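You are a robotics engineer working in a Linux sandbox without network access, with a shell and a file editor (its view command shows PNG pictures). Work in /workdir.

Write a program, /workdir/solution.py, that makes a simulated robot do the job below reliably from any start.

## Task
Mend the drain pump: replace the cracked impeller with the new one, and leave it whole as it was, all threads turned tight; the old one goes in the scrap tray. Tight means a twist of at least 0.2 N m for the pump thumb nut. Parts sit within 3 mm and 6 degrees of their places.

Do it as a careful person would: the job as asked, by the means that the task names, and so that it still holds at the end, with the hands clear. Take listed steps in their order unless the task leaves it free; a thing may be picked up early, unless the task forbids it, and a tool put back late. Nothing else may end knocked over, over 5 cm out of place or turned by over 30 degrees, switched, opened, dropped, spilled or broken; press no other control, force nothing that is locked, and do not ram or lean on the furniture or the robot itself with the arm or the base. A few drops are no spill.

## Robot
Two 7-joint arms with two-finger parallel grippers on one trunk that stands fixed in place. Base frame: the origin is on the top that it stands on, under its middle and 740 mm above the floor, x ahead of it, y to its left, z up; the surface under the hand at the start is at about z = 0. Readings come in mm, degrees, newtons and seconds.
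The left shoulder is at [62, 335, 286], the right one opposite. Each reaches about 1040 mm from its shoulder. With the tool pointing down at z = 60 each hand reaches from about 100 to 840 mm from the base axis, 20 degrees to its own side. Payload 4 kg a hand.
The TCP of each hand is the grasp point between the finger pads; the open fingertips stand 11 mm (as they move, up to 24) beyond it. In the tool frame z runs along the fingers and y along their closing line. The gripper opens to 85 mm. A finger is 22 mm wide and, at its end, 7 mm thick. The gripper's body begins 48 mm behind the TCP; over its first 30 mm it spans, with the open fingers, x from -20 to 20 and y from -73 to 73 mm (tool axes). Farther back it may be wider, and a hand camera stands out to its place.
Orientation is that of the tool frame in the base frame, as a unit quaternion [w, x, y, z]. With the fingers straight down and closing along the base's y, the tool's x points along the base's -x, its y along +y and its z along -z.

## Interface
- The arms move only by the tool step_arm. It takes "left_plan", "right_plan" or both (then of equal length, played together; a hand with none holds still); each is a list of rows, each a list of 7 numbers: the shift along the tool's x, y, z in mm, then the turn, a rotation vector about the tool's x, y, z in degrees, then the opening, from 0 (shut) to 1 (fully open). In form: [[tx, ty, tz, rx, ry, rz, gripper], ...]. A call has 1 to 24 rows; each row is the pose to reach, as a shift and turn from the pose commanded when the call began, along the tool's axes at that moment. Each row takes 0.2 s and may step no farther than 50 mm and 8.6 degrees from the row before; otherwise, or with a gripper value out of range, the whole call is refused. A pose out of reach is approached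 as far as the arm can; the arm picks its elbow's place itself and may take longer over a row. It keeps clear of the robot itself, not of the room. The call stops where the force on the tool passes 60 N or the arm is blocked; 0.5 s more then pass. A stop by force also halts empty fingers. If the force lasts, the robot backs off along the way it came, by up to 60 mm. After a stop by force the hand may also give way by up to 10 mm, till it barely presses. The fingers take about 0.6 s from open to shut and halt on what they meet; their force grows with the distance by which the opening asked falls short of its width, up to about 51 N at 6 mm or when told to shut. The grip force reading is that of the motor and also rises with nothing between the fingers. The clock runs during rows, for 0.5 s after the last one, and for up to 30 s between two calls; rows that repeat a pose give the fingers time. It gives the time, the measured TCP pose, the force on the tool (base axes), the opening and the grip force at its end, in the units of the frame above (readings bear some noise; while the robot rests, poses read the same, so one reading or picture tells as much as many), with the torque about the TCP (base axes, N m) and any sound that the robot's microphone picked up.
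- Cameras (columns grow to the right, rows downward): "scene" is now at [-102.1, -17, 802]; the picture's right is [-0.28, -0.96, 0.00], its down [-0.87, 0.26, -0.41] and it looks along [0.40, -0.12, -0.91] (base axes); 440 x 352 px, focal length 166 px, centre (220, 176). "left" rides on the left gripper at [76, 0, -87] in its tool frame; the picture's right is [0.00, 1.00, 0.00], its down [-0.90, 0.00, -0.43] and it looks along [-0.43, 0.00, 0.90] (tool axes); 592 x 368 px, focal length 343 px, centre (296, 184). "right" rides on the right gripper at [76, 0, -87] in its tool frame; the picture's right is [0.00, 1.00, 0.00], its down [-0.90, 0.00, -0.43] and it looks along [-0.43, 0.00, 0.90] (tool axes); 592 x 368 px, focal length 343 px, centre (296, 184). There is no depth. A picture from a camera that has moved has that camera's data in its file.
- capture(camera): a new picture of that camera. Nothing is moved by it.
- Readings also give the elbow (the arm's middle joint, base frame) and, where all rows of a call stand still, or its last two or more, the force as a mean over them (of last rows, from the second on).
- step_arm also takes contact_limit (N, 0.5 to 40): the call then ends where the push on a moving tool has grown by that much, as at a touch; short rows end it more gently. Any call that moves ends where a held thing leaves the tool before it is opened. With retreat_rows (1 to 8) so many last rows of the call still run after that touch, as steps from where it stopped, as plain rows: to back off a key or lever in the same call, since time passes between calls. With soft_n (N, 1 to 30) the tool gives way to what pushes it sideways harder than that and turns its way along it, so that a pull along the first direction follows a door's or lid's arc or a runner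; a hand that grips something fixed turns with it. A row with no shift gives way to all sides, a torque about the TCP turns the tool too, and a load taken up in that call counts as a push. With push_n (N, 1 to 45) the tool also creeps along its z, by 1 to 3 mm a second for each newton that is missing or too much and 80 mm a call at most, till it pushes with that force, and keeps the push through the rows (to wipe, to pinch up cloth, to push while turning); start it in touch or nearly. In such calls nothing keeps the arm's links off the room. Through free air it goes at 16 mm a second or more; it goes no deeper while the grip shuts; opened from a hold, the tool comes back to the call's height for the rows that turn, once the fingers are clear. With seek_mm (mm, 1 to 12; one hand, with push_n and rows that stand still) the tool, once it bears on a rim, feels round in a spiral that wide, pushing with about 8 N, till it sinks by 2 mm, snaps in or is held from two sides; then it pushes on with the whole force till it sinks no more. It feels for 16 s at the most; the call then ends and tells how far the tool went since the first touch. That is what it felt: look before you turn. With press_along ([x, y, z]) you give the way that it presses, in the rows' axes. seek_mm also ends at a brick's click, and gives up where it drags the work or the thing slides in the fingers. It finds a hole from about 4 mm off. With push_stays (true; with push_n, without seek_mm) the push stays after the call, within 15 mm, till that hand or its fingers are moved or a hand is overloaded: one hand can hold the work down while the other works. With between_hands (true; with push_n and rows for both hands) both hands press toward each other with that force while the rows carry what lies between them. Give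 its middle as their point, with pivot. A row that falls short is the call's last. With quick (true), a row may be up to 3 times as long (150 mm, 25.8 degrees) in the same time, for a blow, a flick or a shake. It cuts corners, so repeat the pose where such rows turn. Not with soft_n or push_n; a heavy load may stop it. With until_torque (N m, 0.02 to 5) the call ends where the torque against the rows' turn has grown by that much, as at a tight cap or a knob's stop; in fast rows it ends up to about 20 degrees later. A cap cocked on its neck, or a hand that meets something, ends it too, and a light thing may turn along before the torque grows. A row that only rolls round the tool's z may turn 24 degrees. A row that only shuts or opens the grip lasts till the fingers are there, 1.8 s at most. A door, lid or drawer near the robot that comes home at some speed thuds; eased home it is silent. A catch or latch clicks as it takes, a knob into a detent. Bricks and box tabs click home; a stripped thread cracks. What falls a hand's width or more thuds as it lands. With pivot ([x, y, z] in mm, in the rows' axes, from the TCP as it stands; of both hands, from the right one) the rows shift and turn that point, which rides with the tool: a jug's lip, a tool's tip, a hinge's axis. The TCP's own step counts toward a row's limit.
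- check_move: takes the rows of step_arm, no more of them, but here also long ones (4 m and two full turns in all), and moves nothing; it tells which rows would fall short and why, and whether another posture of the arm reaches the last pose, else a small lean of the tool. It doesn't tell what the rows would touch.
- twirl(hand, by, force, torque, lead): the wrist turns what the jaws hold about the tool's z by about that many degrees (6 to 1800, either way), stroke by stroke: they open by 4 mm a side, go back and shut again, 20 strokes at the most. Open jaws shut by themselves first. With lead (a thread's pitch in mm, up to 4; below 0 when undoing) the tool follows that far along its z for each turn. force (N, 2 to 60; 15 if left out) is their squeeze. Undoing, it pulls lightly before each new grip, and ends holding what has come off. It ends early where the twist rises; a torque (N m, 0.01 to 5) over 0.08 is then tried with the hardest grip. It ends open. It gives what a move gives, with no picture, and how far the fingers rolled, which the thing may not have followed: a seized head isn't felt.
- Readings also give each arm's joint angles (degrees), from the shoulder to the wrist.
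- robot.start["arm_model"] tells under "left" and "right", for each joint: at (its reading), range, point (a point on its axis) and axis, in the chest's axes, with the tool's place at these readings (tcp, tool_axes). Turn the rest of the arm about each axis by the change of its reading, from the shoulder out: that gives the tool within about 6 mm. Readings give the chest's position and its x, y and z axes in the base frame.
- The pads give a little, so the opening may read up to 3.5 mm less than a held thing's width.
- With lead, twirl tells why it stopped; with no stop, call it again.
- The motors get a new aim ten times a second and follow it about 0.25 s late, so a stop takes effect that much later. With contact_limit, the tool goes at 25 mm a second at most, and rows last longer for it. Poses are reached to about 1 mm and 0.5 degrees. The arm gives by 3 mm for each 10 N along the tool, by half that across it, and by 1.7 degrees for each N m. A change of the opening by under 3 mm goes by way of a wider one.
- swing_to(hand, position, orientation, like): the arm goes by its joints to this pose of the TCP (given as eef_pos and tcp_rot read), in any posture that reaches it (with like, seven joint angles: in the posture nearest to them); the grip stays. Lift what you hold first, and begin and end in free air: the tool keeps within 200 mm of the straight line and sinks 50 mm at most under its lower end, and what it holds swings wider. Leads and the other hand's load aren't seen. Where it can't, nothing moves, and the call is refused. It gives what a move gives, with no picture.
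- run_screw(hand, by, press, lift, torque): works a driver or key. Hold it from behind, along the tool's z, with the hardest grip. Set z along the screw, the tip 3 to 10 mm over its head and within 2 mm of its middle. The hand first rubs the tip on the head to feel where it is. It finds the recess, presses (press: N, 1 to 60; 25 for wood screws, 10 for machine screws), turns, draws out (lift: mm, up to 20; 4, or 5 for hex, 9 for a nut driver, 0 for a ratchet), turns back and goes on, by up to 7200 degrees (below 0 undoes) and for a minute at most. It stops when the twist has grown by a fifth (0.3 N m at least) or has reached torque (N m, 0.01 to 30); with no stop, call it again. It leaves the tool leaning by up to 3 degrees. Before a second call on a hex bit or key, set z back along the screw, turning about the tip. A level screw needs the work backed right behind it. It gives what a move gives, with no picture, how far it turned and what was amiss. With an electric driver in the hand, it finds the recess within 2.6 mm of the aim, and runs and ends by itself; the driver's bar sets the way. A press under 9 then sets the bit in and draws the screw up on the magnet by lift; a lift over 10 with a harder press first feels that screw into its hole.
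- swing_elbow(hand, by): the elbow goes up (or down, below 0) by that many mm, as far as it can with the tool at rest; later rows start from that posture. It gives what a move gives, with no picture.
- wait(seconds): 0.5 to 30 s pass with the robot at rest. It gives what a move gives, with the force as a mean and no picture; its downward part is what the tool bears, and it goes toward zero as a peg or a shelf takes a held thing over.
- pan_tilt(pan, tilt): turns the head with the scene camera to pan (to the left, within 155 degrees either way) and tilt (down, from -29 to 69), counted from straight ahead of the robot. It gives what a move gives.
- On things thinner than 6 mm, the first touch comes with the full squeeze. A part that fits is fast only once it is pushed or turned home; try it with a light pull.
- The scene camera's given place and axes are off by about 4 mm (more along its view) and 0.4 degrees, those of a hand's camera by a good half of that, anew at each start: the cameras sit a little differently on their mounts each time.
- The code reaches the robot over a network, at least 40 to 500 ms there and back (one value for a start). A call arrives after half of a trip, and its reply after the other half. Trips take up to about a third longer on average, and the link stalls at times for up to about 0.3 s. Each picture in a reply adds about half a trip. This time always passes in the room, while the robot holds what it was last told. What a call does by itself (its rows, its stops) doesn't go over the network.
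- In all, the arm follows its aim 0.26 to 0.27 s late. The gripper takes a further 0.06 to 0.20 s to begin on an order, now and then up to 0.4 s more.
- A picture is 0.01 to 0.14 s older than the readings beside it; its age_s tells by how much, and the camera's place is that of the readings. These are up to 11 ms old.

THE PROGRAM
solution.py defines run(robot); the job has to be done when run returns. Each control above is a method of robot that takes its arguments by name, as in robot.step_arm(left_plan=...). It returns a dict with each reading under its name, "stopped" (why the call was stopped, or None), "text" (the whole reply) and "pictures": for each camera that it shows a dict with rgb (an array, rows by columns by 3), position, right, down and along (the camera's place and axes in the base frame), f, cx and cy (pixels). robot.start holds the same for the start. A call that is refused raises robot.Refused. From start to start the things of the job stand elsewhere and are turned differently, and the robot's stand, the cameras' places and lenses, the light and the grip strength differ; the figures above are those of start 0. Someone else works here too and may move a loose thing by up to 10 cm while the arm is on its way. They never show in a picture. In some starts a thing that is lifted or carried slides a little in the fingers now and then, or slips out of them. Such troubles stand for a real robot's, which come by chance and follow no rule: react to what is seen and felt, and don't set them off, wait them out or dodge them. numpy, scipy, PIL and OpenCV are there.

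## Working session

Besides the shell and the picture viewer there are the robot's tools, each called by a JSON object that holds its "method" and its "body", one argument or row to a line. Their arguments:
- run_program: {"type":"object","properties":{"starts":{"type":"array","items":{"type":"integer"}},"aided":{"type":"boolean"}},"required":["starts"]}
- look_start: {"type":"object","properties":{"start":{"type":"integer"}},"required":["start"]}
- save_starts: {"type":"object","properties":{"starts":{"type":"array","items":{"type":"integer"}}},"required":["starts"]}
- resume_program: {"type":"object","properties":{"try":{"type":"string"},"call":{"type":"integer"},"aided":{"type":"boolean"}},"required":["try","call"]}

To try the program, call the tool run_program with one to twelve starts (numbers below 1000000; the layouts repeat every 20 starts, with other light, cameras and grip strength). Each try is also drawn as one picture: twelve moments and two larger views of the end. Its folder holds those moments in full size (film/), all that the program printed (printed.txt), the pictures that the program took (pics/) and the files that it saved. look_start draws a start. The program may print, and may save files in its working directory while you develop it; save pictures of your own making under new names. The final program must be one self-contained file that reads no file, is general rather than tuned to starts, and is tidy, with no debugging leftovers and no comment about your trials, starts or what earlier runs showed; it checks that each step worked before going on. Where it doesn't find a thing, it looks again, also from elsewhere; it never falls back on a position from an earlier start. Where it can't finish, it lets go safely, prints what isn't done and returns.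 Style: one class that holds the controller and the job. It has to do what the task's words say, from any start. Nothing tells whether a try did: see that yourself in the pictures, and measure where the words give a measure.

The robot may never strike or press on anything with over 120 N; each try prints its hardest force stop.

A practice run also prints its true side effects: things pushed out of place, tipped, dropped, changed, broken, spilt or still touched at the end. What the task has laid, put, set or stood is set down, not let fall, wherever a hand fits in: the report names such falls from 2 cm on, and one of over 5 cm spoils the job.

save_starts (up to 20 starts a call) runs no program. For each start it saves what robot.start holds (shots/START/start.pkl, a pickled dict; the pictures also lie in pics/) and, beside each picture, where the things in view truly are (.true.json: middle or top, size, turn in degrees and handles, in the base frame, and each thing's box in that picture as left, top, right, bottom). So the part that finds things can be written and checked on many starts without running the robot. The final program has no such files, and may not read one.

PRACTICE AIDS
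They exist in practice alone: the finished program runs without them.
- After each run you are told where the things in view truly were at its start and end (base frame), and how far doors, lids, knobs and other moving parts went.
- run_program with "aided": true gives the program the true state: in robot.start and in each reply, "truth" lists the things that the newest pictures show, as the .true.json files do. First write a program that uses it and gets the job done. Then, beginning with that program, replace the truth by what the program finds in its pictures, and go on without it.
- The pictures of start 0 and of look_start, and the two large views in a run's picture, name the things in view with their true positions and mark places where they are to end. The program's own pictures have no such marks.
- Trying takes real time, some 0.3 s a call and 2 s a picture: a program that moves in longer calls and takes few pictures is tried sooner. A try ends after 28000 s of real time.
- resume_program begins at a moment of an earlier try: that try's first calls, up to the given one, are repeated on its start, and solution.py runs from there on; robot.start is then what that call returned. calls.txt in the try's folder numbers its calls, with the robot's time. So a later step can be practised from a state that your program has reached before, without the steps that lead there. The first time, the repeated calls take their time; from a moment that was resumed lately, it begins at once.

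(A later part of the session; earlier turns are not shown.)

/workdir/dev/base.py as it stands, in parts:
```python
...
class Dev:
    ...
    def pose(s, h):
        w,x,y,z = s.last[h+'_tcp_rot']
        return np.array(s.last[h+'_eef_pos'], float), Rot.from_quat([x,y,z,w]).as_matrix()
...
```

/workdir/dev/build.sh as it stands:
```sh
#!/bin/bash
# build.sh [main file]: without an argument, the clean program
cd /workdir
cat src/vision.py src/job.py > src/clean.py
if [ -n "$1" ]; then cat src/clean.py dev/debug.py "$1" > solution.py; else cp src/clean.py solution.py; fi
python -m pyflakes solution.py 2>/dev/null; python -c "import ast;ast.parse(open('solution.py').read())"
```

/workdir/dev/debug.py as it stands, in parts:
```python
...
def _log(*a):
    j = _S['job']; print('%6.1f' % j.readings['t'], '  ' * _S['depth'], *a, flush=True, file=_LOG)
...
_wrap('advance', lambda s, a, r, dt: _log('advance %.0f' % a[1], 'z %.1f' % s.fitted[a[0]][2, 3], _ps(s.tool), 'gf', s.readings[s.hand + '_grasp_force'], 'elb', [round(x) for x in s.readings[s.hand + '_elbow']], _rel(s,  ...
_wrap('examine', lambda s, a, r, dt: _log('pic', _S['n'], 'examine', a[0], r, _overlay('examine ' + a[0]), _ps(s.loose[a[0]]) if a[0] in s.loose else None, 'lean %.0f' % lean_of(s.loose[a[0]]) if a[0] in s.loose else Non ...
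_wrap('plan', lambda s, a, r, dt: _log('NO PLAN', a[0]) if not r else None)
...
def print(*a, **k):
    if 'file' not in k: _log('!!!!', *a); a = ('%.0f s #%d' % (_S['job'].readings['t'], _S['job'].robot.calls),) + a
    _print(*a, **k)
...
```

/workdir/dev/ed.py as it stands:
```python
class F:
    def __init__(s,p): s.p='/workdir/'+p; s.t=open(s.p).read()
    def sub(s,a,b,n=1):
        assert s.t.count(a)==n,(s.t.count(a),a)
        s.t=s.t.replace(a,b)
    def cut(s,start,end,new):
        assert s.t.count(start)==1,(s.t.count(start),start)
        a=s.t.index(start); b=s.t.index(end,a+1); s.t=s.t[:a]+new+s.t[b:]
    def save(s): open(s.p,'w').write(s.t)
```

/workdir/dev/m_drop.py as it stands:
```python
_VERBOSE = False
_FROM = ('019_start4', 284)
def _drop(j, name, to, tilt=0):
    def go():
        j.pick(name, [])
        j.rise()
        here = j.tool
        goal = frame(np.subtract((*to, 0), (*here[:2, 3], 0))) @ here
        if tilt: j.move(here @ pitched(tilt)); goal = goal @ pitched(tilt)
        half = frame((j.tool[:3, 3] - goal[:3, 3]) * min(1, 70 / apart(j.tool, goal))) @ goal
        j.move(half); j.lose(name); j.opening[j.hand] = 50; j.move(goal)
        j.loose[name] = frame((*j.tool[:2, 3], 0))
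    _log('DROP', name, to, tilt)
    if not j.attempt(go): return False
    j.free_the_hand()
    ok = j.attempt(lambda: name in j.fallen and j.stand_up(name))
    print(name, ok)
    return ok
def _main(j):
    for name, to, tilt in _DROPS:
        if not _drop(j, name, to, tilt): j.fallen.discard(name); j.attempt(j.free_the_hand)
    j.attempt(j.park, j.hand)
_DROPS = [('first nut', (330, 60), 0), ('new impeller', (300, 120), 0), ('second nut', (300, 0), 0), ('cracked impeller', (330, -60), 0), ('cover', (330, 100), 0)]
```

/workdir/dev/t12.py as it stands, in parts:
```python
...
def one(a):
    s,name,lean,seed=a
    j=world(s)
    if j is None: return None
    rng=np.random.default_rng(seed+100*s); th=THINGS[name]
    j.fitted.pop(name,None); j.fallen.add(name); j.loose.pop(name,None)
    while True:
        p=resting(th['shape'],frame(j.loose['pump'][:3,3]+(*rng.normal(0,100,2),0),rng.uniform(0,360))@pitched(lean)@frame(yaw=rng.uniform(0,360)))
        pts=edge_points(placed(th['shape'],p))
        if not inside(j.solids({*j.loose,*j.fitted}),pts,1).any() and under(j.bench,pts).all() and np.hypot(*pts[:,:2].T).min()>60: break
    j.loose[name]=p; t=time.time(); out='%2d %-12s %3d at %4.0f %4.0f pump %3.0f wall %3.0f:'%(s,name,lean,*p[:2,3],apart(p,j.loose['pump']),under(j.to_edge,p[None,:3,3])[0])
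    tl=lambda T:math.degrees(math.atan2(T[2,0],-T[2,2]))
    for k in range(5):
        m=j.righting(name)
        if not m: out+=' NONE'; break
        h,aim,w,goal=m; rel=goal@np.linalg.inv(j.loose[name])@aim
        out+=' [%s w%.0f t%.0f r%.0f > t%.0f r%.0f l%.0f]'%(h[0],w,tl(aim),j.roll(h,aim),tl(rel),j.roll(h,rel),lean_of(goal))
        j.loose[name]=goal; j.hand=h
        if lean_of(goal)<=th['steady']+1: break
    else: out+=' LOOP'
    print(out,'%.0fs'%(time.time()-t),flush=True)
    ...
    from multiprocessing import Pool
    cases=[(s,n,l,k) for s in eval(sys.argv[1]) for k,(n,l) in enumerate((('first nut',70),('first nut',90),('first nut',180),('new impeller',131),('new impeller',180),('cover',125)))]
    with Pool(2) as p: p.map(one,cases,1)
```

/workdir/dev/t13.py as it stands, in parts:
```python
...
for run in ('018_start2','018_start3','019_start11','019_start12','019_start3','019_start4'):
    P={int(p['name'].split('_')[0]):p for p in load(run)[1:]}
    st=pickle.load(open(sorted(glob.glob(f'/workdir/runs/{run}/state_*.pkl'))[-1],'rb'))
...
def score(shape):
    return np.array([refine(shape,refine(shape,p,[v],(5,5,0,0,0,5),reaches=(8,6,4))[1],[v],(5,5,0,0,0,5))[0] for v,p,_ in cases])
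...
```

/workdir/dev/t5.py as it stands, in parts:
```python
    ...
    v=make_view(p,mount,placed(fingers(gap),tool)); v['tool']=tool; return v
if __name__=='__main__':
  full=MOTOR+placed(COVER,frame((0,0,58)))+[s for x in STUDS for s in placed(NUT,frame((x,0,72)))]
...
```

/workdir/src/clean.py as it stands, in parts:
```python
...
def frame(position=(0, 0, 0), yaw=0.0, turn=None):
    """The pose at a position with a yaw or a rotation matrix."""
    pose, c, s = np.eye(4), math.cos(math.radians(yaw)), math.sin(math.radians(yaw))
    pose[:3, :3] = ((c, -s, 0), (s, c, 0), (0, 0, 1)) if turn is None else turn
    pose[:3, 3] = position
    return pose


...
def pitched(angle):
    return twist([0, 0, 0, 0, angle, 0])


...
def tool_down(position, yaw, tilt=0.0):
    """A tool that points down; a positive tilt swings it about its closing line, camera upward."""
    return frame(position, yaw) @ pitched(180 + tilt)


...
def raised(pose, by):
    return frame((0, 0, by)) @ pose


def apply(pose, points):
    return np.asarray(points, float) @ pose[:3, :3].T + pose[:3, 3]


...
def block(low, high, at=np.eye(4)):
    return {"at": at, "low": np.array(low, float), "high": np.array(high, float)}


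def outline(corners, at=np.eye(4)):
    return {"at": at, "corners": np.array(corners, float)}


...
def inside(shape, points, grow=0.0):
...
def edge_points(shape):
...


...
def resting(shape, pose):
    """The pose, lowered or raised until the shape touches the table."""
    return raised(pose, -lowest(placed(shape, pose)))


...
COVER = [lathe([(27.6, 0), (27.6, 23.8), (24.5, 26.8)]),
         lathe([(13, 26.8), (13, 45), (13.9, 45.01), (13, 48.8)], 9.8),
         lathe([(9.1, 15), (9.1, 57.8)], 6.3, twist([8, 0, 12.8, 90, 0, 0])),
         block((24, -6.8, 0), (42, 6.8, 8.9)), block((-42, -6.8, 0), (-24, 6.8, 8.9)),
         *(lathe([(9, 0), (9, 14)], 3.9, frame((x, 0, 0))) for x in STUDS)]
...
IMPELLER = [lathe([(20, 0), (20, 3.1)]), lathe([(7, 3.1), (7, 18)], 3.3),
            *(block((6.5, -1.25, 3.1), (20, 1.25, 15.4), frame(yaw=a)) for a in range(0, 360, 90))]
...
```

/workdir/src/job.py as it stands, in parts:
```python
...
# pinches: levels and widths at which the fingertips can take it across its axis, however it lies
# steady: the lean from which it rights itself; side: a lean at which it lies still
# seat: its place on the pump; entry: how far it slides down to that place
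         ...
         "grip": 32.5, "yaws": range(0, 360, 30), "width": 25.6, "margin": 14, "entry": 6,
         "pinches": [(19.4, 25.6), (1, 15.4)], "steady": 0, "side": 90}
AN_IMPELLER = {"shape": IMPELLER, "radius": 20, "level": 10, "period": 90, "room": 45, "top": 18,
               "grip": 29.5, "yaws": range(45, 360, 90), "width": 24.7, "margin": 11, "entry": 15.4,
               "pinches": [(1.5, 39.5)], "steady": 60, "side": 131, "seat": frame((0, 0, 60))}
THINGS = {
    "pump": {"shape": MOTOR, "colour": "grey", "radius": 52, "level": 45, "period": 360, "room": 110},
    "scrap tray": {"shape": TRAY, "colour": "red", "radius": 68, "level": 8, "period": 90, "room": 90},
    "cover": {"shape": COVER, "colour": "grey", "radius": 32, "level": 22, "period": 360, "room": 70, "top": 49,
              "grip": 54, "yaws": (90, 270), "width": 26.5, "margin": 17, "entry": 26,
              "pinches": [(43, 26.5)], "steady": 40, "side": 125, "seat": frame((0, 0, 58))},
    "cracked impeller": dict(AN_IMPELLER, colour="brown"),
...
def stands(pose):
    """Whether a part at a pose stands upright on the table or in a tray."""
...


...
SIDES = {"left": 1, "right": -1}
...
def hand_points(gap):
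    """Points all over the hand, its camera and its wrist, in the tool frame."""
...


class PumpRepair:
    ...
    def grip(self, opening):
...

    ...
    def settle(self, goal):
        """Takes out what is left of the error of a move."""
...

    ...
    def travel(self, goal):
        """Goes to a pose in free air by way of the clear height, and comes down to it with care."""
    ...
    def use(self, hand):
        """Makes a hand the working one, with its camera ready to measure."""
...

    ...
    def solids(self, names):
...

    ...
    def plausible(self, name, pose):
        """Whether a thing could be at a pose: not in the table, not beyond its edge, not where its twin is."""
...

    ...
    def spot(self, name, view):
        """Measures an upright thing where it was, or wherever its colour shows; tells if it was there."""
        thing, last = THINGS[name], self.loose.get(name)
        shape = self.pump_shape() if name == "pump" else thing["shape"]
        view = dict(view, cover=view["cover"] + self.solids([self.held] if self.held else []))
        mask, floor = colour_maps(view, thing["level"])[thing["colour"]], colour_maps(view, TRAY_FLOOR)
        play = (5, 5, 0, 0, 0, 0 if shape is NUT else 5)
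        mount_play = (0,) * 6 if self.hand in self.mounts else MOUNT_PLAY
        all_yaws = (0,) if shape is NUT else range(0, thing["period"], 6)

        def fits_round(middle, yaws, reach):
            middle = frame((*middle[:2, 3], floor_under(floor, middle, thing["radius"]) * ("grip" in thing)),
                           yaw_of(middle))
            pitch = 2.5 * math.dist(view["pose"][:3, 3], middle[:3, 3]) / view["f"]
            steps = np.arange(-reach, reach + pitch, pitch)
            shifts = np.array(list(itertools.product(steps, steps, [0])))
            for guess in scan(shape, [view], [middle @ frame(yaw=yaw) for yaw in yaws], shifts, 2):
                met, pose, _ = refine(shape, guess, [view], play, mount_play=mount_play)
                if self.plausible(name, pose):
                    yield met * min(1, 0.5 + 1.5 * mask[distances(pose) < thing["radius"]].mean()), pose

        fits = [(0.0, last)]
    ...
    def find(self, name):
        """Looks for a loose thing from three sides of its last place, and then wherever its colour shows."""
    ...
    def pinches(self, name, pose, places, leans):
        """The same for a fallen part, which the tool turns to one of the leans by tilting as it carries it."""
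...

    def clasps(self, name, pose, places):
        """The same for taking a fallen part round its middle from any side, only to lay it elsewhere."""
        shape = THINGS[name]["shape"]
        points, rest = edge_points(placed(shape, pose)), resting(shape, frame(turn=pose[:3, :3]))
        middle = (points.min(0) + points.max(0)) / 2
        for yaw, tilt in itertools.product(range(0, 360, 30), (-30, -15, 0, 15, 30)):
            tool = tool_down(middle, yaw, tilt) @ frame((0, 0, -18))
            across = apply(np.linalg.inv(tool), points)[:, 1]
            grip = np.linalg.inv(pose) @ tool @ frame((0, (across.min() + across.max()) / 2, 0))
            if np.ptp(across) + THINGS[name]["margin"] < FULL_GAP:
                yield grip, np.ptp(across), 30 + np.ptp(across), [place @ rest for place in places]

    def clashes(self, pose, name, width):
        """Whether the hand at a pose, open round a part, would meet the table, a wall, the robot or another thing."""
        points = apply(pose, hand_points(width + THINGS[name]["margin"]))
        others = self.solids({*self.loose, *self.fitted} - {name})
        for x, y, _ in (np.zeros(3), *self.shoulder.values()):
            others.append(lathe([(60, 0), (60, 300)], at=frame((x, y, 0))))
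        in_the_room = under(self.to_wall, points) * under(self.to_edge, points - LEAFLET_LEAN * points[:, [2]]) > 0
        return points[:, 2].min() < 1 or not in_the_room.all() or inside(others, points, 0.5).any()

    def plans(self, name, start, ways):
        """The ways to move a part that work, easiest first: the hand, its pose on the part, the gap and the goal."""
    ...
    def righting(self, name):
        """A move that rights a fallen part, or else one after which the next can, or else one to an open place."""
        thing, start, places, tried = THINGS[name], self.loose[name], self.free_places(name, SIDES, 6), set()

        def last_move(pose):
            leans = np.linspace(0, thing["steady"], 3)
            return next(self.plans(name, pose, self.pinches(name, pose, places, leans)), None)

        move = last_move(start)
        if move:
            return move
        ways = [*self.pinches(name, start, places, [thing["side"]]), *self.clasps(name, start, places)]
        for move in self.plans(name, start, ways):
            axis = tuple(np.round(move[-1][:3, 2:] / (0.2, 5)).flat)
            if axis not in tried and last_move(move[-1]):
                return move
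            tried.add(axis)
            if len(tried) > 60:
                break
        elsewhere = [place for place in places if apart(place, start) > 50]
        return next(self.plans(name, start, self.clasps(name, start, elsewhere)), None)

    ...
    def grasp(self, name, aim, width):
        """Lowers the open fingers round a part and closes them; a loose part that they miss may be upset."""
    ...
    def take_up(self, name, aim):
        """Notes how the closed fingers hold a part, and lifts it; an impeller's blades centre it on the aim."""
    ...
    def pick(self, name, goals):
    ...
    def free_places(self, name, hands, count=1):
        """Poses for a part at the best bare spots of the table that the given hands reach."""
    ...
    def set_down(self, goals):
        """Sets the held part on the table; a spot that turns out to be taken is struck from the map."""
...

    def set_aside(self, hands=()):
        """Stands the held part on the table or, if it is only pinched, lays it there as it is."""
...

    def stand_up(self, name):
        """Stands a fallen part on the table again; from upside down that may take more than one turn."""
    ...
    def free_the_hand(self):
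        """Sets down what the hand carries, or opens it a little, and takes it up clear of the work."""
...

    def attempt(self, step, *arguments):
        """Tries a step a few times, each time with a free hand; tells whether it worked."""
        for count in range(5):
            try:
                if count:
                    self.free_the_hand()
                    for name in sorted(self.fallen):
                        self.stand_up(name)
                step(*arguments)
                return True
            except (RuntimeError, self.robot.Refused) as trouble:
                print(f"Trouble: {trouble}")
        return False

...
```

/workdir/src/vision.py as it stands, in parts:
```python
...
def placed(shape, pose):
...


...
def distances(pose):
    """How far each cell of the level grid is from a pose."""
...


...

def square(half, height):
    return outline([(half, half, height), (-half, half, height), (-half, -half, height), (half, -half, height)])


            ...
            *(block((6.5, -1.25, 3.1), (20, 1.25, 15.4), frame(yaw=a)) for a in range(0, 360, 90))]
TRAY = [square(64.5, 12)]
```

```bash
cd /workdir/dev && ls ../runs/018_start2/pics | head -8; ls ../runs/018_start2/pics | tail -4; sed -i "s/P={int(p\['name'\].split('_')\[0\]):p for p in load(run)\[1:\]}/P=load(run)/" t13.py; OMP_NUM_THREADS=1 python t13.py
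```

```text
000_left.json
000_left.png
000_right.json
000_right.png
000_scene.json
000_scene.png
008_scene.json
008_scene.png
700_right.json
700_right.png
708_right.json
708_right.png
[0.46 0.46 0.6  0.57 0.48 0.5  0.39 0.53 0.47 0.64 0.69 0.5  0.48]
[0.66 0.75 0.63 0.56 0.5  0.5  0.38 0.66 0.78 0.66 0.7  0.49 0.47]
0 57.0:0.21 58.0:0.30 59.0:0.41 60.0:0.45 61.0:0.59 62.0:0.54 63.0:0.56 64.0:0.55 65.0:0.50 66.0:0.69 67.0:0.68
4 57.0:0.20 58.0:0.35 59.0:0.42 60.0:0.58 61.0:0.55 62.0:0.56 63.0:0.53 64.0:0.50 65.0:0.63 66.0:0.72 67.0:0.61
8 57.0:0.30 58.0:0.45 59.0:0.52 60.0:0.49 61.0:0.57 62.0:0.46 63.0:0.49 64.0:0.62 65.0:0.71 66.0:0.61 67.0:0.72
10 57.0:0.36 58.0:0.49 59.0:0.46 60.0:0.51 61.0:0.52 62.0:0.49 63.0:0.62 64.0:0.57 65.0:0.66 66.0:0.73 67.0:0.64
12 57.0:0.40 58.0:0.48 59.0:0.43 60.0:0.50 61.0:0.49 62.0:0.49 63.0:0.62 64.0:0.70 65.0:0.61 66.0:0.71 67.0:0.53
14 57.0:0.42 58.0:0.37 59.0:0.46 60.0:0.49 61.0:0.50 62.0:0.65 63.0:0.62 64.0:0.66 65.0:0.75 66.0:0.53 67.0:0.49
16 57.0:0.42 58.0:0.36 59.0:0.48 60.0:0.48 61.0:0.52 62.0:0.69 63.0:0.73 64.0:0.60 65.0:0.57 66.0:0.52 67.0:0.53
```

```bash
cd /workdir/dev && cat > t14.py <<'EOF'
from t13 import *
def walls(a,b,z0,z1,l=53): return [block((b,-l,z0),(a,l,z1),frame(yaw=k)) for k in range(0,360,90)]
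def rounded(h,z,r=13): 
    arc=[(h-r+r*math.cos(a),h-r+r*math.sin(a),z) for a in np.radians((0,30,60,90))]
    return [outline(np.concatenate([apply(frame(yaw=k),arc) for k in range(0,360,90)]))]
for h,z,r in itertools.product((64.7,65.2,65.7),(12,13,14),(11,14)): s=score(rounded(h,z,r)); print('round',h,z,r,'%.2f %.2f'%(s.mean(),s.min()))
for a,b,z0,z1 in itertools.product((65,65.7),(61,62),(2,4),(13,14.5)): s=score(walls(a,b,z0,z1)); print('walls',a,b,z0,z1,'%.2f %.2f'%(s.mean(),s.min()))
EOF
OMP_NUM_THREADS=1 python t14.py
```

```text
round 64.7 12 11 0.65 0.43
round 64.7 12 14 0.66 0.43
round 64.7 13 11 0.58 0.36
round 64.7 13 14 0.57 0.38
round 64.7 14 11 0.66 0.38
round 64.7 14 14 0.65 0.38
round 65.2 12 11 0.67 0.37
round 65.2 12 14 0.65 0.39
round 65.2 13 11 0.67 0.35
round 65.2 13 14 0.71 0.40
round 65.2 14 11 0.61 0.27
round 65.2 14 14 0.67 0.28
round 65.7 12 11 0.62 0.35
round 65.7 12 14 0.68 0.34
round 65.7 13 11 0.56 0.27
round 65.7 13 14 0.61 0.26
round 65.7 14 11 0.47 0.22
round 65.7 14 14 0.48 0.21
walls 65 61 2 13 0.33 0.23
walls 65 61 2 14.5 0.36 0.23
walls 65 61 4 13 0.34 0.22
walls 65 61 4 14.5 0.33 0.23
walls 65 62 2 13 0.46 0.29
walls 65 62 2 14.5 0.48 0.27
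walls 65 62 4 13 0.48 0.24
walls 65 62 4 14.5 0.49 0.26
walls 65.7 61 2 13 0.34 0.22
walls 65.7 61 2 14.5 0.36 0.22
walls 65.7 61 4 13 0.32 0.19
walls 65.7 61 4 14.5 0.34 0.22
walls 65.7 62 2 13 0.41 0.27
walls 65.7 62 2 14.5 0.37 0.23
walls 65.7 62 4 13 0.41 0.22
walls 65.7 62 4 14.5 0.37 0.21
```

```bash
cd /workdir/dev && cat > /tmp/e3.py <<'EOF'
from ed import F
v=F('src/vision.py')
v.cut('def square(half, height):','STUDS =','''def rounded_square(half, corner, height):
    arc = [(half - corner, half - corner, height) + frame(yaw=a)[:3, 0] * corner for a in (0, 30, 60, 90)]
    return outline(np.concatenate([apply(frame(yaw=a), arc) for a in range(0, 360, 90)]))


''')
v.sub('TRAY = [square(64.5, 12)]','''TRAY = [rounded_square(65.2, 14, 13)]
TRAY_RIM = [block((60, -65, 0), (66, 65, 15), frame(yaw=a)) for a in range(0, 360, 90)]''')
v.save()
j=F('src/job.py')
j.sub('''range(0, thing["period"], 6)
''','''range(0, thing["period"], 3 if shape is TRAY else 6)
''')
j.sub('''                if self.plausible(name, pose):
                    yield met * min(1, 0.5 + 1.5 * mask[distances(pose) < thing["radius"]].mean()), pose
''','''                coloured = mask[distances(pose) < thing["radius"]].mean()
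                if self.plausible(name, pose):
                    yield met * min(0.5 + 1.5 * coloured, 1.5 if shape is TRAY else 1), pose
''')
j.sub('''        others = self.solids({*self.loose, *self.fitted} - {name})
''','''        others = self.solids({*self.loose, *self.fitted} - {name}) + placed(TRAY_RIM, self.loose["scrap tray"])
''')
j.sub('for count in range(5):\n            try:','for count in range(8):\n            try:')
j.save()
EOF
PYTHONPATH=. python /tmp/e3.py; cd .. && dev/build.sh; cd dev; OMP_NUM_THREADS=1 timeout 550 python t12.py "(1,3,5,6,7,8,9,10,13,14,15,16,17,18,19)" > /tmp/o.txt; wc -l /tmp/o.txt; grep -E "NONE|LOOP|\].*\].*\]" /tmp/o.txt
```

```text
90 /tmp/o.txt
 5 first nut    180 at  181 -194 pump 217 wall 240: [l w26 t-0 r-43 > t-0 r-2 l180] [l w15 t45 r116 > t-45 r-33 l90] [r w26 t-20 r27 > t70 r-134 l0] 5s
 6 first nut    180 at  233 -194 pump 208 wall 252: [l w26 t-0 r-18 > t-0 r-7 l180] [l w15 t60 r97 > t-30 r6 l90] [r w26 t-45 r31 > t45 r-75 l0] 5s
 7 cover        125 at  415   15 pump 107 wall  84: NONE 0s
 9 cover        125 at  154   45 pump 145 wall 255: NONE 0s
 9 first nut    180 at  186 -100 pump 122 wall 219: [l w26 t-0 r-16 > t-0 r-32 l180] [l w15 t60 r90 > t-30 r143 l90] [r w26 t-35 r-71 > t55 r-83 l0] 6s
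10 cover        125 at  417 -120 pump 120 wall  63: NONE 0s
13 cover        125 at  228  -60 pump 128 wall 291: NONE 0s
16 first nut     90 at  183 -291 pump 254 wall 182: NONE 0s
16 cover        125 at  285 -190 pump 124 wall 171: NONE 0s
19 cover        125 at  324   -3 pump 114 wall 102: NONE 0s
18 first nut    180 at  344 -137 pump 124 wall 108: [l w26 t-0 r-1 > t-0 r7 l180] [r w15 t60 r-122 > t-30 r42 l90] [r w26 t-45 r-77 > t45 r-76 l0] 9s
```

```bash
cd /workdir/dev && cat > t15.py <<'EOF'
from t5 import *
from scipy.spatial import ConvexHull
def stable(shape,com):
    pts=edge_points(shape); H=ConvexHull(pts); out=[]
    rng=np.random.default_rng(0)
    for _ in range(300):
        d=rng.normal(size=3); d/=np.linalg.norm(d); V=pts[H.vertices]-com
        step=0.2
        for k in range(400):
            c=d+step*rng.normal(size=(20,3)); c/=np.linalg.norm(c,axis=1,keepdims=True)
            h=(c@V.T).max(1)
            if h.min()<(V@d).max(): d=c[h.argmin()]
            else: step*=0.93
        for o in out:
            if o[0]@d>0.995: o[1]+=1; break
        else: out.append([d,1,(V@d).max()])
    return sorted(out,key=lambda o:-o[1])
if __name__=='__main__':
  for n,shape,com in (('cover',COVER,(1,-3,19)),('imp',IMPELLER,(0,0,6))):
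    for d,c,h in stable(shape,np.array(com))[:12]: print(n,d,'lean %.0f'%math.degrees(math.acos(-d[2])),c,'%.1f'%h)
EOF
OMP_NUM_THREADS=1 python t15.py
```

```text
cover [ 0. -0. -1.] lean 0 95 19.0
cover [0.44 0.74 0.51] lean 120 74 28.0
cover [-0.54 -0.52  0.66] lean 131 62 28.4
cover [ 0.58 -0.38  0.72] lean 136 54 28.7
cover [-0.  0.  1.] lean 180 9 29.8
cover [-0.39  0.77  0.5 ] lean 120 6 28.9
imp [ 0. -0.  1.] lean 180 182 12.0
imp [ 0.  0. -1.] lean 0 118 6.0
```

```bash
cd /workdir && grep -E "examine|DROP|plan" runs/021_start4/log.txt | cut -c1-220
```

```text
 445.3  DROP first nut (330, 60) 0
 490.6      pic 9 examine first nut True met 0.74 of 16 [0.71 0.7  0.69 0.65] (290.8 -18.4 0.0 y-70.1 l0.0) lean 0 TRUE [294.0, -18.0] z0.0 yaw -23.0 tilt 180 1.0s
 490.6  DROP new impeller (300, 120) 0
 559.4      pic 21 examine new impeller True met 0.73 of 8 [0.73 0.73 0.66 0.64] (265.6 100.6 0.0 y63.4 l0.0) lean 0 TRUE [266.0, 100.0] z0.0 yaw 154.0 tilt 0 2.6s
 559.4  DROP second nut (300, 0) 0
 692.0  DROP cracked impeller (330, -60) 0
 742.8      pic 51 examine cracked impeller True met 0.73 of 64 [0.73 0.71 0.58 0.53] (326.0 -2.5 22.9 y95.0 l50.6) lean 129 TRUE [322.0, -9.0] z-12.0 yaw 118.0 tilt 131 44.0s
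 742.8    plan cracked impeller None 0.7s
 742.8    plan cracked impeller None 1.2s
 742.8    plan cracked impeller None 1.3s
 784.9      pic 54 examine cracked impeller True met 0.70 of 56 [0.63 0.61 0.57 0.57] (326.0 -2.5 22.3 y94.0 l50.3) lean 130 TRUE [322.0, -9.0] z-12.0 yaw 118.0 tilt 131 31.1s
 784.9    plan cracked impeller None 0.7s
 784.9    plan cracked impeller None 1.2s
 784.9    plan cracked impeller None 1.3s
 826.6      pic 57 examine cracked impeller True met 0.70 of 56 [0.62 0.6  0.55 0.54] (325.8 -2.5 22.8 y94.3 l50.5) lean 129 TRUE [322.0, -9.0] z-12.0 yaw 118.0 tilt 131 29.5s
 826.6    plan cracked impeller None 0.6s
 826.6    plan cracked impeller None 1.1s
 826.6    plan cracked impeller None 1.2s
 868.4      pic 60 examine cracked impeller True met 0.74 of 56 [0.73 0.63 0.62 0.58] (326.0 -2.4 23.1 y93.8 l50.7) lean 129 TRUE [322.0, -9.0] z-12.0 yaw 118.0 tilt 131 31.3s
 868.4    plan cracked impeller None 0.7s
 868.4    plan cracked impeller None 1.2s
 868.4    plan cracked impeller None 1.3s
 910.4      pic 63 examine cracked impeller True met 0.64 of 56 [0.63 0.63 0.62 0.59] (325.4 -3.4 22.2 y93.9 l45.6) lean 134 TRUE [322.0, -9.0] z-12.0 yaw 118.0 tilt 131 31.7s
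 910.4    plan cracked impeller None 0.7s
 910.4    plan cracked impeller None 1.2s
 910.4    plan cracked impeller ('left', '(334.5 -7.4 38.4 y93.9 l29.4)', 'camz -0.12', 39.5, '(381.0 -246.0 20.0 y120.0 l90.0)') 1.3s
 991.1      pic 69 examine cracked impeller True met 0.92 of 24 [0.92 0.89 0.89 0.89] (409.9 -276.6 19.1 y-59.2 l1.2) lean 179 TRUE [410.0, -277.0] z0.0 yaw 156.0 tilt 180 8.3s
 991.1    plan cracked impeller None 0.5s
 991.1    plan cracked impeller None 0.9s
 991.1    plan cracked impeller ('right', '(404.5 -267.3 34.1 y-59.2 l31.1)', 'camz -0.52', 39.5, '(378.0 -27.0 20.0 y150.0 l90.0)') 1.0s
1072.1      pic 74 examine cracked impeller True met 0.63 of 56 [0.63 0.57 0.56 0.55] (392.2 -37.7 19.9 y-69.6 l41.5) lean 139 TRUE [397.0, -41.0] z-11.0 yaw 17.0 tilt 139 29.9s
1072.1    plan cracked impeller None 0.6s
1072.1    plan cracked impeller None 1.0s
1072.1    plan cracked impeller None 1.0s
1103.0  DROP cover (330, 100) 0
1139.5      pic 80 examine cover True met 0.69 of 8 [0.65 0.64 0.6  0.5 ] (321.6 82.1 0.0 y75.9 l0.0) lean 0 TRUE [337.0, 78.0] z0.0 yaw 76.0 tilt 0 28.2s
```

```bash
cd /workdir/dev && cat > /tmp/e4.py <<'EOF'
from ed import F
j=F('src/job.py')
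j.sub('side: a lean at which it lies still','halfway: leans at which it lies still between two turns')
j.sub('"steady": 0, "side": 90}','"steady": 0, "halfway": [90]}')
j.sub('"steady": 60, "side": 131, ','"steady": 67, ')
j.sub('"pinches": [(43, 26.5)], "steady": 40, "side": 125, ','"pinches": [(43, 26.5), (16, 55.2)], "steady": 45, ')
j.sub('[thing["side"]]','thing.get("halfway", [])')
j.cut('    def clasps(','    def clashes(','''    def clasps(self, name, pose, places):
        """The same for taking a fallen part round the middle of any of its pieces, only to lay it elsewhere."""
        shape = placed(THINGS[name]["shape"], pose)
        points, rest = edge_points(shape), resting(THINGS[name]["shape"], frame(turn=pose[:3, :3]))
        middles = [edge_points([solid]).mean(0) for solid in shape if "profile" in solid]
        for middle, yaw, tilt in itertools.product(middles, range(0, 360, 30), (-25, 0, 25)):
            tool = tool_down(middle, yaw, tilt) @ frame((0, 0, -16))
            x, y, z = apply(np.linalg.inv(tool), points).T
            between = y[(abs(x) < 12) & (z < 24)]
            tool, width = tool @ frame((0, (between.min() + between.max()) / 2, 0)), np.ptp(between)
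            if width < 60 and not inside(shape, apply(tool, hand_points(width + 3))).any():
                yield np.linalg.inv(pose) @ tool, width, 30 + width / 2, [place @ rest for place in places]

''')
j.save()
t=F('dev/t12.py')
t.sub("s,name,lean,seed=a","s,name,lean,seed=a; spin=None\n    if not isinstance(lean,int): spin=180-math.degrees(math.atan2(-lean[1],-lean[0])); lean=round(math.degrees(math.acos(-lean[2])))")
t.sub("@frame(yaw=rng.uniform(0,360)))","@frame(yaw=rng.uniform(0,360) if spin is None else spin))")
t.sub("(('first nut',70),('first nut',90),('first nut',180),('new impeller',131),('new impeller',180),('cover',125))","eval(sys.argv[2])")
t.save()
EOF
PYTHONPATH=. python /tmp/e4.py; cd .. && dev/build.sh; cd dev; OMP_NUM_THREADS=1 timeout 570 python t12.py "(0,2,3,4,5,7,9,11,12,16)" "(('new impeller',180),('new impeller',180),('cover',(.44,.74,.51)),('cover',(-.54,-.52,.66)),('cover',(.58,-.38,.72)),('cover',180))" | sort -k2,2 -k4,4
```

```text
 0 cover        121 at  220   85 pump  84 wall 198: [r w26 t-35 r20 > t41 r39 l45] 0s
 0 cover        131 at  164  -21 pump  93 wall 252: [l w37 t-0 r79 > t-0 r-1 l131] [r w26 t-35 r-81 > t51 r-80 l45] 1s
 0 cover        136 at  319 -156 pump 177 wall  99: [r w22 t0 r-101 > t0 r1 l136] [l w26 t-35 r-47 > t56 r81 l45] 1s
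 2 cover        121 at  240  -66 pump 122 wall 213: [r w22 t-0 r2 > t-0 r4 l121] [r w26 t-45 r78 > t31 r-32 l45] 1s
 2 cover        131 at  372  -35 pump 124 wall  81: [l w26 t-45 r-35 > t41 r-39 l45] 0s
 2 cover        136 at  374   66 pump  95 wall  78: [r w22 t-0 r-56 > t-0 r-9 l136] [l w26 t-45 r-42 > t46 r74 l45] 1s
 2 cover        180 at  245  236 pump 191 wall 207: [r w18 t-0 r-14 > t-0 r5 l180] [r w18 t-0 r5 > t-0 r-11 l180] [r w18 t-0 r-11 > t-0 r5 l180] [r w18 t-0 r5 > t-0 r-11 l180] [r w18 t-0 r-11 > t-0 r5 l180] LOOP 13s
 3 cover        121 at  350  -51 pump 153 wall 129: [r w26 t35 r114 > t-41 r15 l45] 0s
 3 cover        131 at  249 -227 pump 123 wall 231: [l w23 t-0 r13 > t-0 r-8 l131] [l w26 t-35 r105 > t51 r75 l45] 1s
 3 cover        136 at  314  -41 pump 126 wall 165: [l w21 t-0 r27 > t-0 r-10 l136] [r w26 t-45 r65 > t46 r-71 l45] 1s
 4 cover        121 at  176 -228 pump 114 wall 255: [l w24 t-0 r-98 > t-0 r0 l121] [l w26 t35 r110 > t-41 r-8 l45] 1s
 4 cover        131 at  339 -130 pump 186 wall  83: [l w22 t-0 r-1 > t-0 r-3 l131] [l w26 t-35 r-30 > t51 r83 l45] 1s
 4 cover        136 at  243  -86 pump  94 wall 176: [l w21 t-0 r5 > t-0 r-1 l136] [r w26 t-45 r64 > t46 r-78 l45] 1s
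 5 cover        121 at  136  -50 pump 126 wall 285: [l w22 t-0 r44 > t-0 r-2 l121] [l w26 t-35 r-51 > t41 r75 l45] 1s
 5 cover        131 at  271 -175 pump 191 wall 150: [l w23 t-0 r7 > t-0 r-30 l131] [l w26 t-35 r-58 > t51 r79 l45] 1s
 5 cover        136 at  342   30 pump  98 wall  78: [r w21 t-0 r40 > t0 r1 l136] [l w26 t-45 r-42 > t46 r77 l45] 1s
 7 cover        121 at  254    4 pump 132 wall 243: [l w26 t-45 r-55 > t31 r-10 l45] 0s
 7 cover        131 at  263   13 pump 119 wall 234: [r w26 t-45 r30 > t41 r-74 l45] 0s
 7 cover        136 at  335    4 pump  95 wall 162: [l w26 t-45 r-40 > t46 r69 l45] 0s
 9 cover        121 at  146 -342 pump 346 wall 209: NONE 0s
 9 cover        131 at  311 -172 pump 151 wall  93: [l w23 t-0 r5 > t-0 r35 l131] [r w26 t-45 r61 > t41 r36 l45] 1s
 9 cover        136 at  180  -26 pump 101 wall 225: [l w21 t-0 r45 > t-0 r-3 l136] [r w26 t-45 r74 > t46 r-69 l45] 1s
11 cover        121 at  315 -240 pump 130 wall 210: [l w22 t-0 r6 > t0 r8 l121] [l w26 t35 r-94 > t-41 r6 l45] 1s
11 cover        131 at  355   50 pump 186 wall 171: [l w23 t-0 r-70 > t-0 r3 l131] [l w26 t-35 r-32 > t51 r95 l45] 1s
11 cover        136 at  282 -118 pump 107 wall 243: [l w21 t-0 r-81 > t-0 r12 l136] [l w26 t-45 r24 > t46 r83 l45] 1s
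12 cover        121 at  273  114 pump 119 wall 258: [r w26 t-35 r-30 > t41 r-68 l45] 0s
12 cover        131 at  306  139 pump 122 wall 225: [r w23 t-0 r82 > t-0 r30 l131] [l w26 t-45 r55 > t41 r66 l45] 1s
12 cover        136 at  369  171 pump 165 wall 162: [l w26 t-35 r-58 > t56 r-97 l45] 0s
16 cover        121 at  262   41 pump 119 wall 195: [r w26 t-35 r5 > t41 r-74 l45] 0s
16 cover        131 at  354 -153 pump  95 wall 102: [r w26 t-45 r-56 > t41 r-74 l45] 0s
16 cover        136 at  386   64 pump 154 wall  69: [r w26 t-45 r78 > t46 r-76 l45] 0s
 0 new impeller 180 at  183 -119 pump 145 wall 234: [r w40 t-45 r-43 > t68 r-89 l67] 0s
 0 new impeller 180 at  288   90 pump  89 wall 129: [r w40 t-45 r24 > t68 r-89 l67] 0s
 2 new impeller 180 at  311  149 pump 105 wall 141: [l w40 t-45 r50 > t68 r113 l67] 0s
 2 new impeller 180 at  381   87 pump 108 wall  72: [r w40 t-45 r33 > t68 r-109 l67] 0s
 3 new impeller 180 at  181 -205 pump  98 wall 300: [l w40 t70 r110 > t-43 r-3 l67] 0s
 3 new impeller 180 at  249 -272 pump 166 wall 233: [r w40 t-45 r-13 > t68 r-132 l67] 0s
 4 new impeller 180 at  108 -280 pump 170 wall 296: NONE 0s
 4 new impeller 180 at  248  -41 pump 120 wall 165: [l w40 t-45 r-1 > t68 r136 l67] 0s
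 5 new impeller 180 at  133   39 pump 115 wall 288: [r w40 t-45 r-11 > t68 r-112 l67] 0s
 5 new impeller 180 at  315  -73 pump 111 wall 105: [l w40 t-45 r-17 > t68 r116 l67] 0s
 7 new impeller 180 at  381  176 pump  85 wall 117: [r w40 t-0 r2 > t-0 r-10 l180] [l w40 t-45 r-49 > t68 r109 l67] 1s
 7 new impeller 180 at  409   27 pump  94 wall  90: [l w40 t-45 r-55 > t68 r109 l67] 0s
 9 new impeller 180 at  190 -101 pump 119 wall 216: [l w40 t70 r137 > t-43 r-71 l67] 0s
 9 new impeller 180 at  276 -130 pump 106 wall 129: [l w40 t-0 r5 > t-0 r-92 l180] [l w40 t70 r101 > t-43 r-71 l67] 1s
11 new impeller 180 at  337  -44 pump 102 wall 189: [r w40 t-45 r23 > t68 r-103 l67] 0s
11 new impeller 180 at  409 -252 pump 121 wall 117: [r w40 t-45 r-50 > t68 r-103 l67] 0s
12 new impeller 180 at  283  139 pump 105 wall 249: [r w40 t-45 r-65 > t68 r91 l67] 0s
12 new impeller 180 at  327  151 pump 133 wall 204: [r w40 t-45 r-82 > t68 r91 l67] 0s
16 new impeller 180 at  167  -53 pump 141 wall 288: [r w40 t-45 r-5 > t68 r-111 l67] 0s
16 new impeller 180 at  183 -291 pump 254 wall 182: [r w40 t-45 r24 > t68 r-111 l67] 0smultiprocessing.pool.RemoteTraceback: 
"""
Traceback (most recent call last):
  File "/workdir/dev/t12.py", line 28, in one
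    m=j.righting(name)
  File "/workdir/src/clean.py", line 964, in righting
    ways = [*self.pinches(name, start, places, thing.get("halfway", [])), *self.clasps(name, start, places)]
           ^^^^^^^^^^^^^^^^^^^^^^^^^^^^^^^^^^^^^^^^^^^^^^^^^^^^^^^^^^^^^^^^^^^^^^^^^^^^^^^^^^^^^^^^^^^^^^^^^
  File "/workdir/src/clean.py", line 925, in clasps
    tool, width = tool @ frame((0, (between.min() + between.max()) / 2, 0)), np.ptp(between)
                                    ~~~~~~~~~~~^^
ValueError: zero-size array to reduction operation minimum which has no identity
"""

The above exception was the direct cause of the following exception:

Traceback (most recent call last):
  File "/workdir/dev/t12.py", line 39, in <module>
    with Pool(2) as p: p.map(one,cases,1)
                       ~~~~~^^^^^^^^^^^^^
ValueError: zero-size array to reduction operation minimum which has no identity
```

```bash
cd /workdir/dev && cat > /tmp/e5.py <<'EOF'
from ed import F
j=F('src/job.py')
j.sub('''            between = y[(abs(x) < 12) & (z < 24)]
            tool, width = tool @ frame((0, (between.min() + between.max()) / 2, 0)), np.ptp(between)
''','''            between = np.append(y[(abs(x) < 12) & (z < 24)], 0)
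            tool, width = tool @ frame((0, (between.min() + between.max()) / 2, 0)), np.ptp(between)
''')
j.sub("if width < 60 and not inside","if 14 < width < 60 and not inside")
j.save()
EOF
PYTHONPATH=. python /tmp/e5.py; cd .. && dev/build.sh dev/m_drop.py
```

```text
(no output)
```

{"method": "resume_program", "body": {
  "try": "019_start4",
  "call": 284,
  "aided": true
}}

```text
start 4: the program ran to its end; ended at 768 s after 194 calls; force stops 0; side effects: pmp worn was dropped, not set down; picture: runs/023_start4/film.png
truly, at the start (base frame, mm): drain pump motor middle [154.0, -116.0, 42.0], turned -70.0 degrees; new impeller middle [161.0, 37.0, 9.0], turned 153.0 degrees; pump cover middle [139.0, -121.0, 82.0], turned -70.0 degrees; pump thumb nut middle [137.0, -71.0, 84.0], turned -70.0 degrees; pump thumb nut middle [170.0, -161.0, 84.0], turned -70.0 degrees; pmp scrap top [249.0, -317.0, 4.0], turned -83.0 degrees; drain pump leaflet middle [504.0, -18.0, 133.0], turned -85.0 degrees; red tea towel middle [280.0, -535.0, 21.0], its own corners [[154.0, -539.0, 1.0], [245.0, -585.0, 1.0], [419.0, -485.0, 1.0], [310.0, -582.0, 23.0]], 19% lying open; scrap tray middle [249.0, -317.0, 7.0], turned -83.0 degrees
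truly, at the end (base frame, mm): drain pump motor middle [150.0, -119.0, 42.0], turned -60.0 degrees; new impeller middle [185.0, 68.0, 9.0], turned -156.0 degrees; pump cover middle [267.0, 91.0, 24.0], turned 82.0 degrees; pump thumb nut middle [338.0, 30.0, 12.0], turned -165.0 degrees; pump thumb nut middle [268.0, -6.0, 12.0], turned 27.0 degrees; cracked impeller middle [289.0, -69.0, 9.0], turned -58.0 degrees; pmp scrap top [249.0, -317.0, 4.0], turned -83.0 degrees
468 s #299 Trouble: the first nut has fallen over
573 s #361 first nut True
642 s #403 new impeller True
677 s #427 second nut True
718 s #453 cracked impeller True
752 s #476 cover True
768 s #478 END real 235 s, cpu 27 s, pics 49 calls 478
```

```bash
cd /workdir/runs/023_start4 && grep -E "examine|DROP|righting|!!!!|#[0-9]+ s|NO PLAN" log.txt | cut -c1-230
```

```text
 445.3  DROP first nut (330, 60) 0
 467.7      pic 5 examine first nut True met 0.77 of 20 [0.65 0.44 0.43 0.37] (319.0 -15.0 7.3 y-125.0 l67.9) lean 68 TRUE [312.0, -25.0] z-8.0 yaw 92.0 tilt 70 2.0s
 467.7  !!!! Trouble: the first nut has fallen over
 481.7      pic 8 examine first nut True met 0.70 of 32 [0.68 0.6  0.49 0.48] (319.1 -15.4 7.2 y-126.2 l66.3) lean 66 TRUE [312.0, -25.0] z-8.0 yaw 92.0 tilt 70 3.0s
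 481.7    righting first nut ('left', '(306.2 -33.9 28.2 y55.1 l20.0)', 'camz -0.34', 25.6, '(384.0 -213.0 0.0 y-3.4 l0.0)', 'lean 0') 0.2s
 517.6      #325 step_arm {'contact_limit': 5.0} [373.9, -211.8, 26.9] F [-0.2, -0.2, 0.6] T 0.02 gap 24.7 q [102, 66, 39, 85, 21, 32, -103] elb [-11, -49, 457] ["stopped in row 9 (left hand): the force on the tool changed by as m
 538.8      pic 13 examine first nut True met 0.83 of 4 [0.8  0.51 0.51] (380.8 -210.2 0.0 y-0.1 l0.0) lean 0 TRUE [382.0, -212.0] z0.0 yaw -165.0 tilt 0 0.6s
 560.8  #353 step_arm {} [327.0, 58.5, 161.1] F [0.1, -0.1, -0.1] T -0.01 gap 50.3 q [40, 21, -7, 111, 3, 48, 12] elb [173, 239, 678] ['heard: thud']
 573.4      pic 19 examine first nut True met 0.80 of 4 [0.78 0.53 0.52] (338.3 29.6 0.0 y-0.0 l0.0) lean 0 TRUE [338.0, 30.0] z0.0 yaw -165.0 tilt 0 0.6s
 573.4  !!!! first nut True
 573.4  DROP new impeller (300, 120) 0
 575.5    #363 swing_to {'hand': 'left'} [328.3, 219.4, 726.0] F [0.5, -0.7, -0.1] T 0.01 gap 84.6 q [22, -16, 1, 52, -1, 99, 2] elb [-45, 376, 690] 
 580.9        #364 swing_to {'hand': 'right'} [151.0, -116.2, 259.9] F [-0.9, -0.1, 0.1] T 0.02 gap 85.2 q [67, -19, 0, 132, 0, 52, -1] elb [11, -457, 686] 
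 628.0  #394 step_arm {} [299.2, 123.5, 156.5] F [-0.4, 1.1, -1.1] T -0.03 gap 49.9 q [42, 41, -36, 84, 25, 64, 25] elb [268, -152, 605] ['heard: thud']
 642.2      pic 31 examine new impeller True met 0.79 of 8 [0.78 0.78 0.77 0.76] (239.8 82.3 0.0 y64.4 l0.0) lean 0 TRUE [239.0, 82.0] z0.0 yaw 155.0 tilt 0 1.3s
 642.2  !!!! new impeller True
 642.2  DROP second nut (300, 0) 0
 676.9      pic 37 examine second nut True met 0.77 of 4 [0.76 0.5  0.47] (267.1 -8.1 0.0 y0.1 l0.0) lean 0 TRUE [268.0, -6.0] z0.0 yaw 27.0 tilt 0 0.6s
 676.9  !!!! second nut True
 676.9  DROP cracked impeller (330, -60) 0
 678.8    #429 swing_to {'hand': 'right'} [321.7, -211.1, 725.6] F [-0.4, 1.2, -0.7] T 0.01 gap 85.0 q [23, -16, -1, 52, 0, 99, 0] elb [-46, -382, 692] 
 684.4    #430 swing_to {'hand': 'left'} [149.1, -119.4, 259.3] F [-0.5, -0.2, -0.4] T -0.03 gap 84.6 q [79, 23, 1, 87, 0, 70, 27] elb [96, 172, 675] 
 703.0  #444 step_arm {} [331.1, -59.5, 156.8] F [-0.4, 0.6, 0.0] T -0.01 gap 50.1 q [56, 31, 1, 94, -1, 55, 51] elb [185, 152, 646] ['heard: thud']
 717.6      pic 43 examine cracked impeller True met 0.67 of 16 [0.67 0.67 0.61 0.6 ] (289.2 -68.0 0.0 y31.4 l0.0) lean 0 TRUE [289.0, -69.0] z0.0 yaw -58.0 tilt 0 1.9s
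 717.6  !!!! cracked impeller True
 717.6  DROP cover (330, 100) 0
 739.2  #468 step_arm {} [330.0, 100.4, 184.8] F [0.5, 0.0, 0.2] T 0.02 gap 49.8 q [58, 16, 22, 114, -7, 52, -2] elb [125, 233, 691] ['heard: thud']
 752.3      pic 49 examine cover True met 0.64 of 8 [0.64 0.59 0.56 0.47] (251.5 93.3 0.0 y82.2 l0.0) lean 0 TRUE [267.0, 91.0] z0.0 yaw 82.0 tilt 0 8.3s
 752.3  !!!! cover True
 762.0  #478 swing_to {'hand': 'left'} [328.4, 219.3, 725.7] F [-0.2, -0.9, -1.3] T 0.0 gap 85.0 q [24, -16, 2, 52, -1, 99, 1] elb [-42, 383, 689] 
 767.6  !!!! END real 235 s, cpu 27 s, pics 49 calls 478
```

```bash
cd /workdir && cat > dev/m_upset.py <<'EOF'
_VERBOSE = False
_FROM = ('019_start4', 284)
def _upset(j, name, leans):
    def go(lean):
        if name in j.fitted:
            j.pick(name, []); j.set_aside()
        j.fallen.discard(name); j.find(name); j.fallen.add(name)
        pose = j.loose[name] @ (pitched(0.01) if stands(j.loose[name]) else np.eye(4))
        choice = next(j.plans(name, pose, j.pinches(name, pose, j.free_places(name, SIDES, 4), [lean])), None)
        if not choice: raise ValueError('no way to upset')
        hand, aim, width, goal = choice
        j.use(hand); j.travel(raised(aim, 50)); j.grip(width + THINGS[name]["margin"]); j.settle(raised(aim, 40))
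        j.grasp(name, aim, width); j.take_up(name, aim); j.set_down([goal])
    _log('UPSET', name, leans)
    try:
        for lean in leans: go(lean)
    except (RuntimeError, ValueError) as e: print('upset failed', e); j.free_the_hand()
    j.fallen.add(name)
    ok = j.attempt(lambda: name in j.fallen and j.stand_up(name))
    print(name, ok)
    return ok
def _main(j):
    for name, leans in _UPSETS:
        if not _upset(j, name, leans): j.fallen.discard(name); j.attempt(j.free_the_hand)
    j.attempt(j.park, j.hand)
_UPSETS = [('new impeller', [105]), ('second nut', [90, 175]), ('cover', [100]), ('cracked impeller', [105]), ('first nut', [80])]
EOF
dev/build.sh dev/m_upset.py
```

```text
(no output)
```

{"method": "resume_program", "body": {
  "try": "019_start4",
  "call": 284,
  "aided": true
}}

```text
start 4: the program ran to its end; ended at 1211 s after 285 calls; force stops 0; side effects: none; picture: runs/024_start4/film.png
truly, at the start (base frame, mm): drain pump motor middle [154.0, -116.0, 42.0], turned -70.0 degrees; new impeller middle [161.0, 37.0, 9.0], turned 153.0 degrees; pump cover middle [139.0, -121.0, 82.0], turned -70.0 degrees; pump thumb nut middle [137.0, -71.0, 84.0], turned -70.0 degrees; pump thumb nut middle [170.0, -161.0, 84.0], turned -70.0 degrees; pmp scrap top [249.0, -317.0, 4.0], turned -83.0 degrees; drain pump leaflet middle [504.0, -18.0, 133.0], turned -85.0 degrees; red tea towel middle [280.0, -535.0, 21.0], its own corners [[154.0, -539.0, 1.0], [245.0, -585.0, 1.0], [419.0, -485.0, 1.0], [310.0, -582.0, 23.0]], 19% lying open; scrap tray middle [249.0, -317.0, 7.0], turned -83.0 degrees
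truly, at the end (base frame, mm): drain pump motor middle [150.0, -119.0, 42.0], turned -60.0 degrees; new impeller middle [161.0, 37.0, 9.0], turned 153.0 degrees; pump cover middle [326.0, -17.0, 24.0], turned 44.0 degrees; pump thumb nut middle [408.0, -250.0, 12.0], turned 75.0 degrees; pump thumb nut middle [268.0, 77.0, 12.0], turned 29.0 degrees; cracked impeller middle [339.0, -201.0, 9.0], turned -30.0 degrees; pmp scrap top [249.0, -317.0, 4.0], turned -83.0 degrees
458 s #292 upset failed no way to upset
496 s #299 new impeller True
551 s #314 upset failed the fingers did not get hold of the second nut
568 s #325 second nut True
772 s #383 Trouble: the left hand did not get where it was sent (None)
911 s #410 Trouble: the left hand did not get where it was sent (None)
1007 s #450 cover True
1062 s #484 upset failed no way to upset
1075 s #491 cracked impeller True
1204 s #567 first nut True
1211 s #569 END real 6128 s, cpu 5706 s, pics 70 calls 569
```

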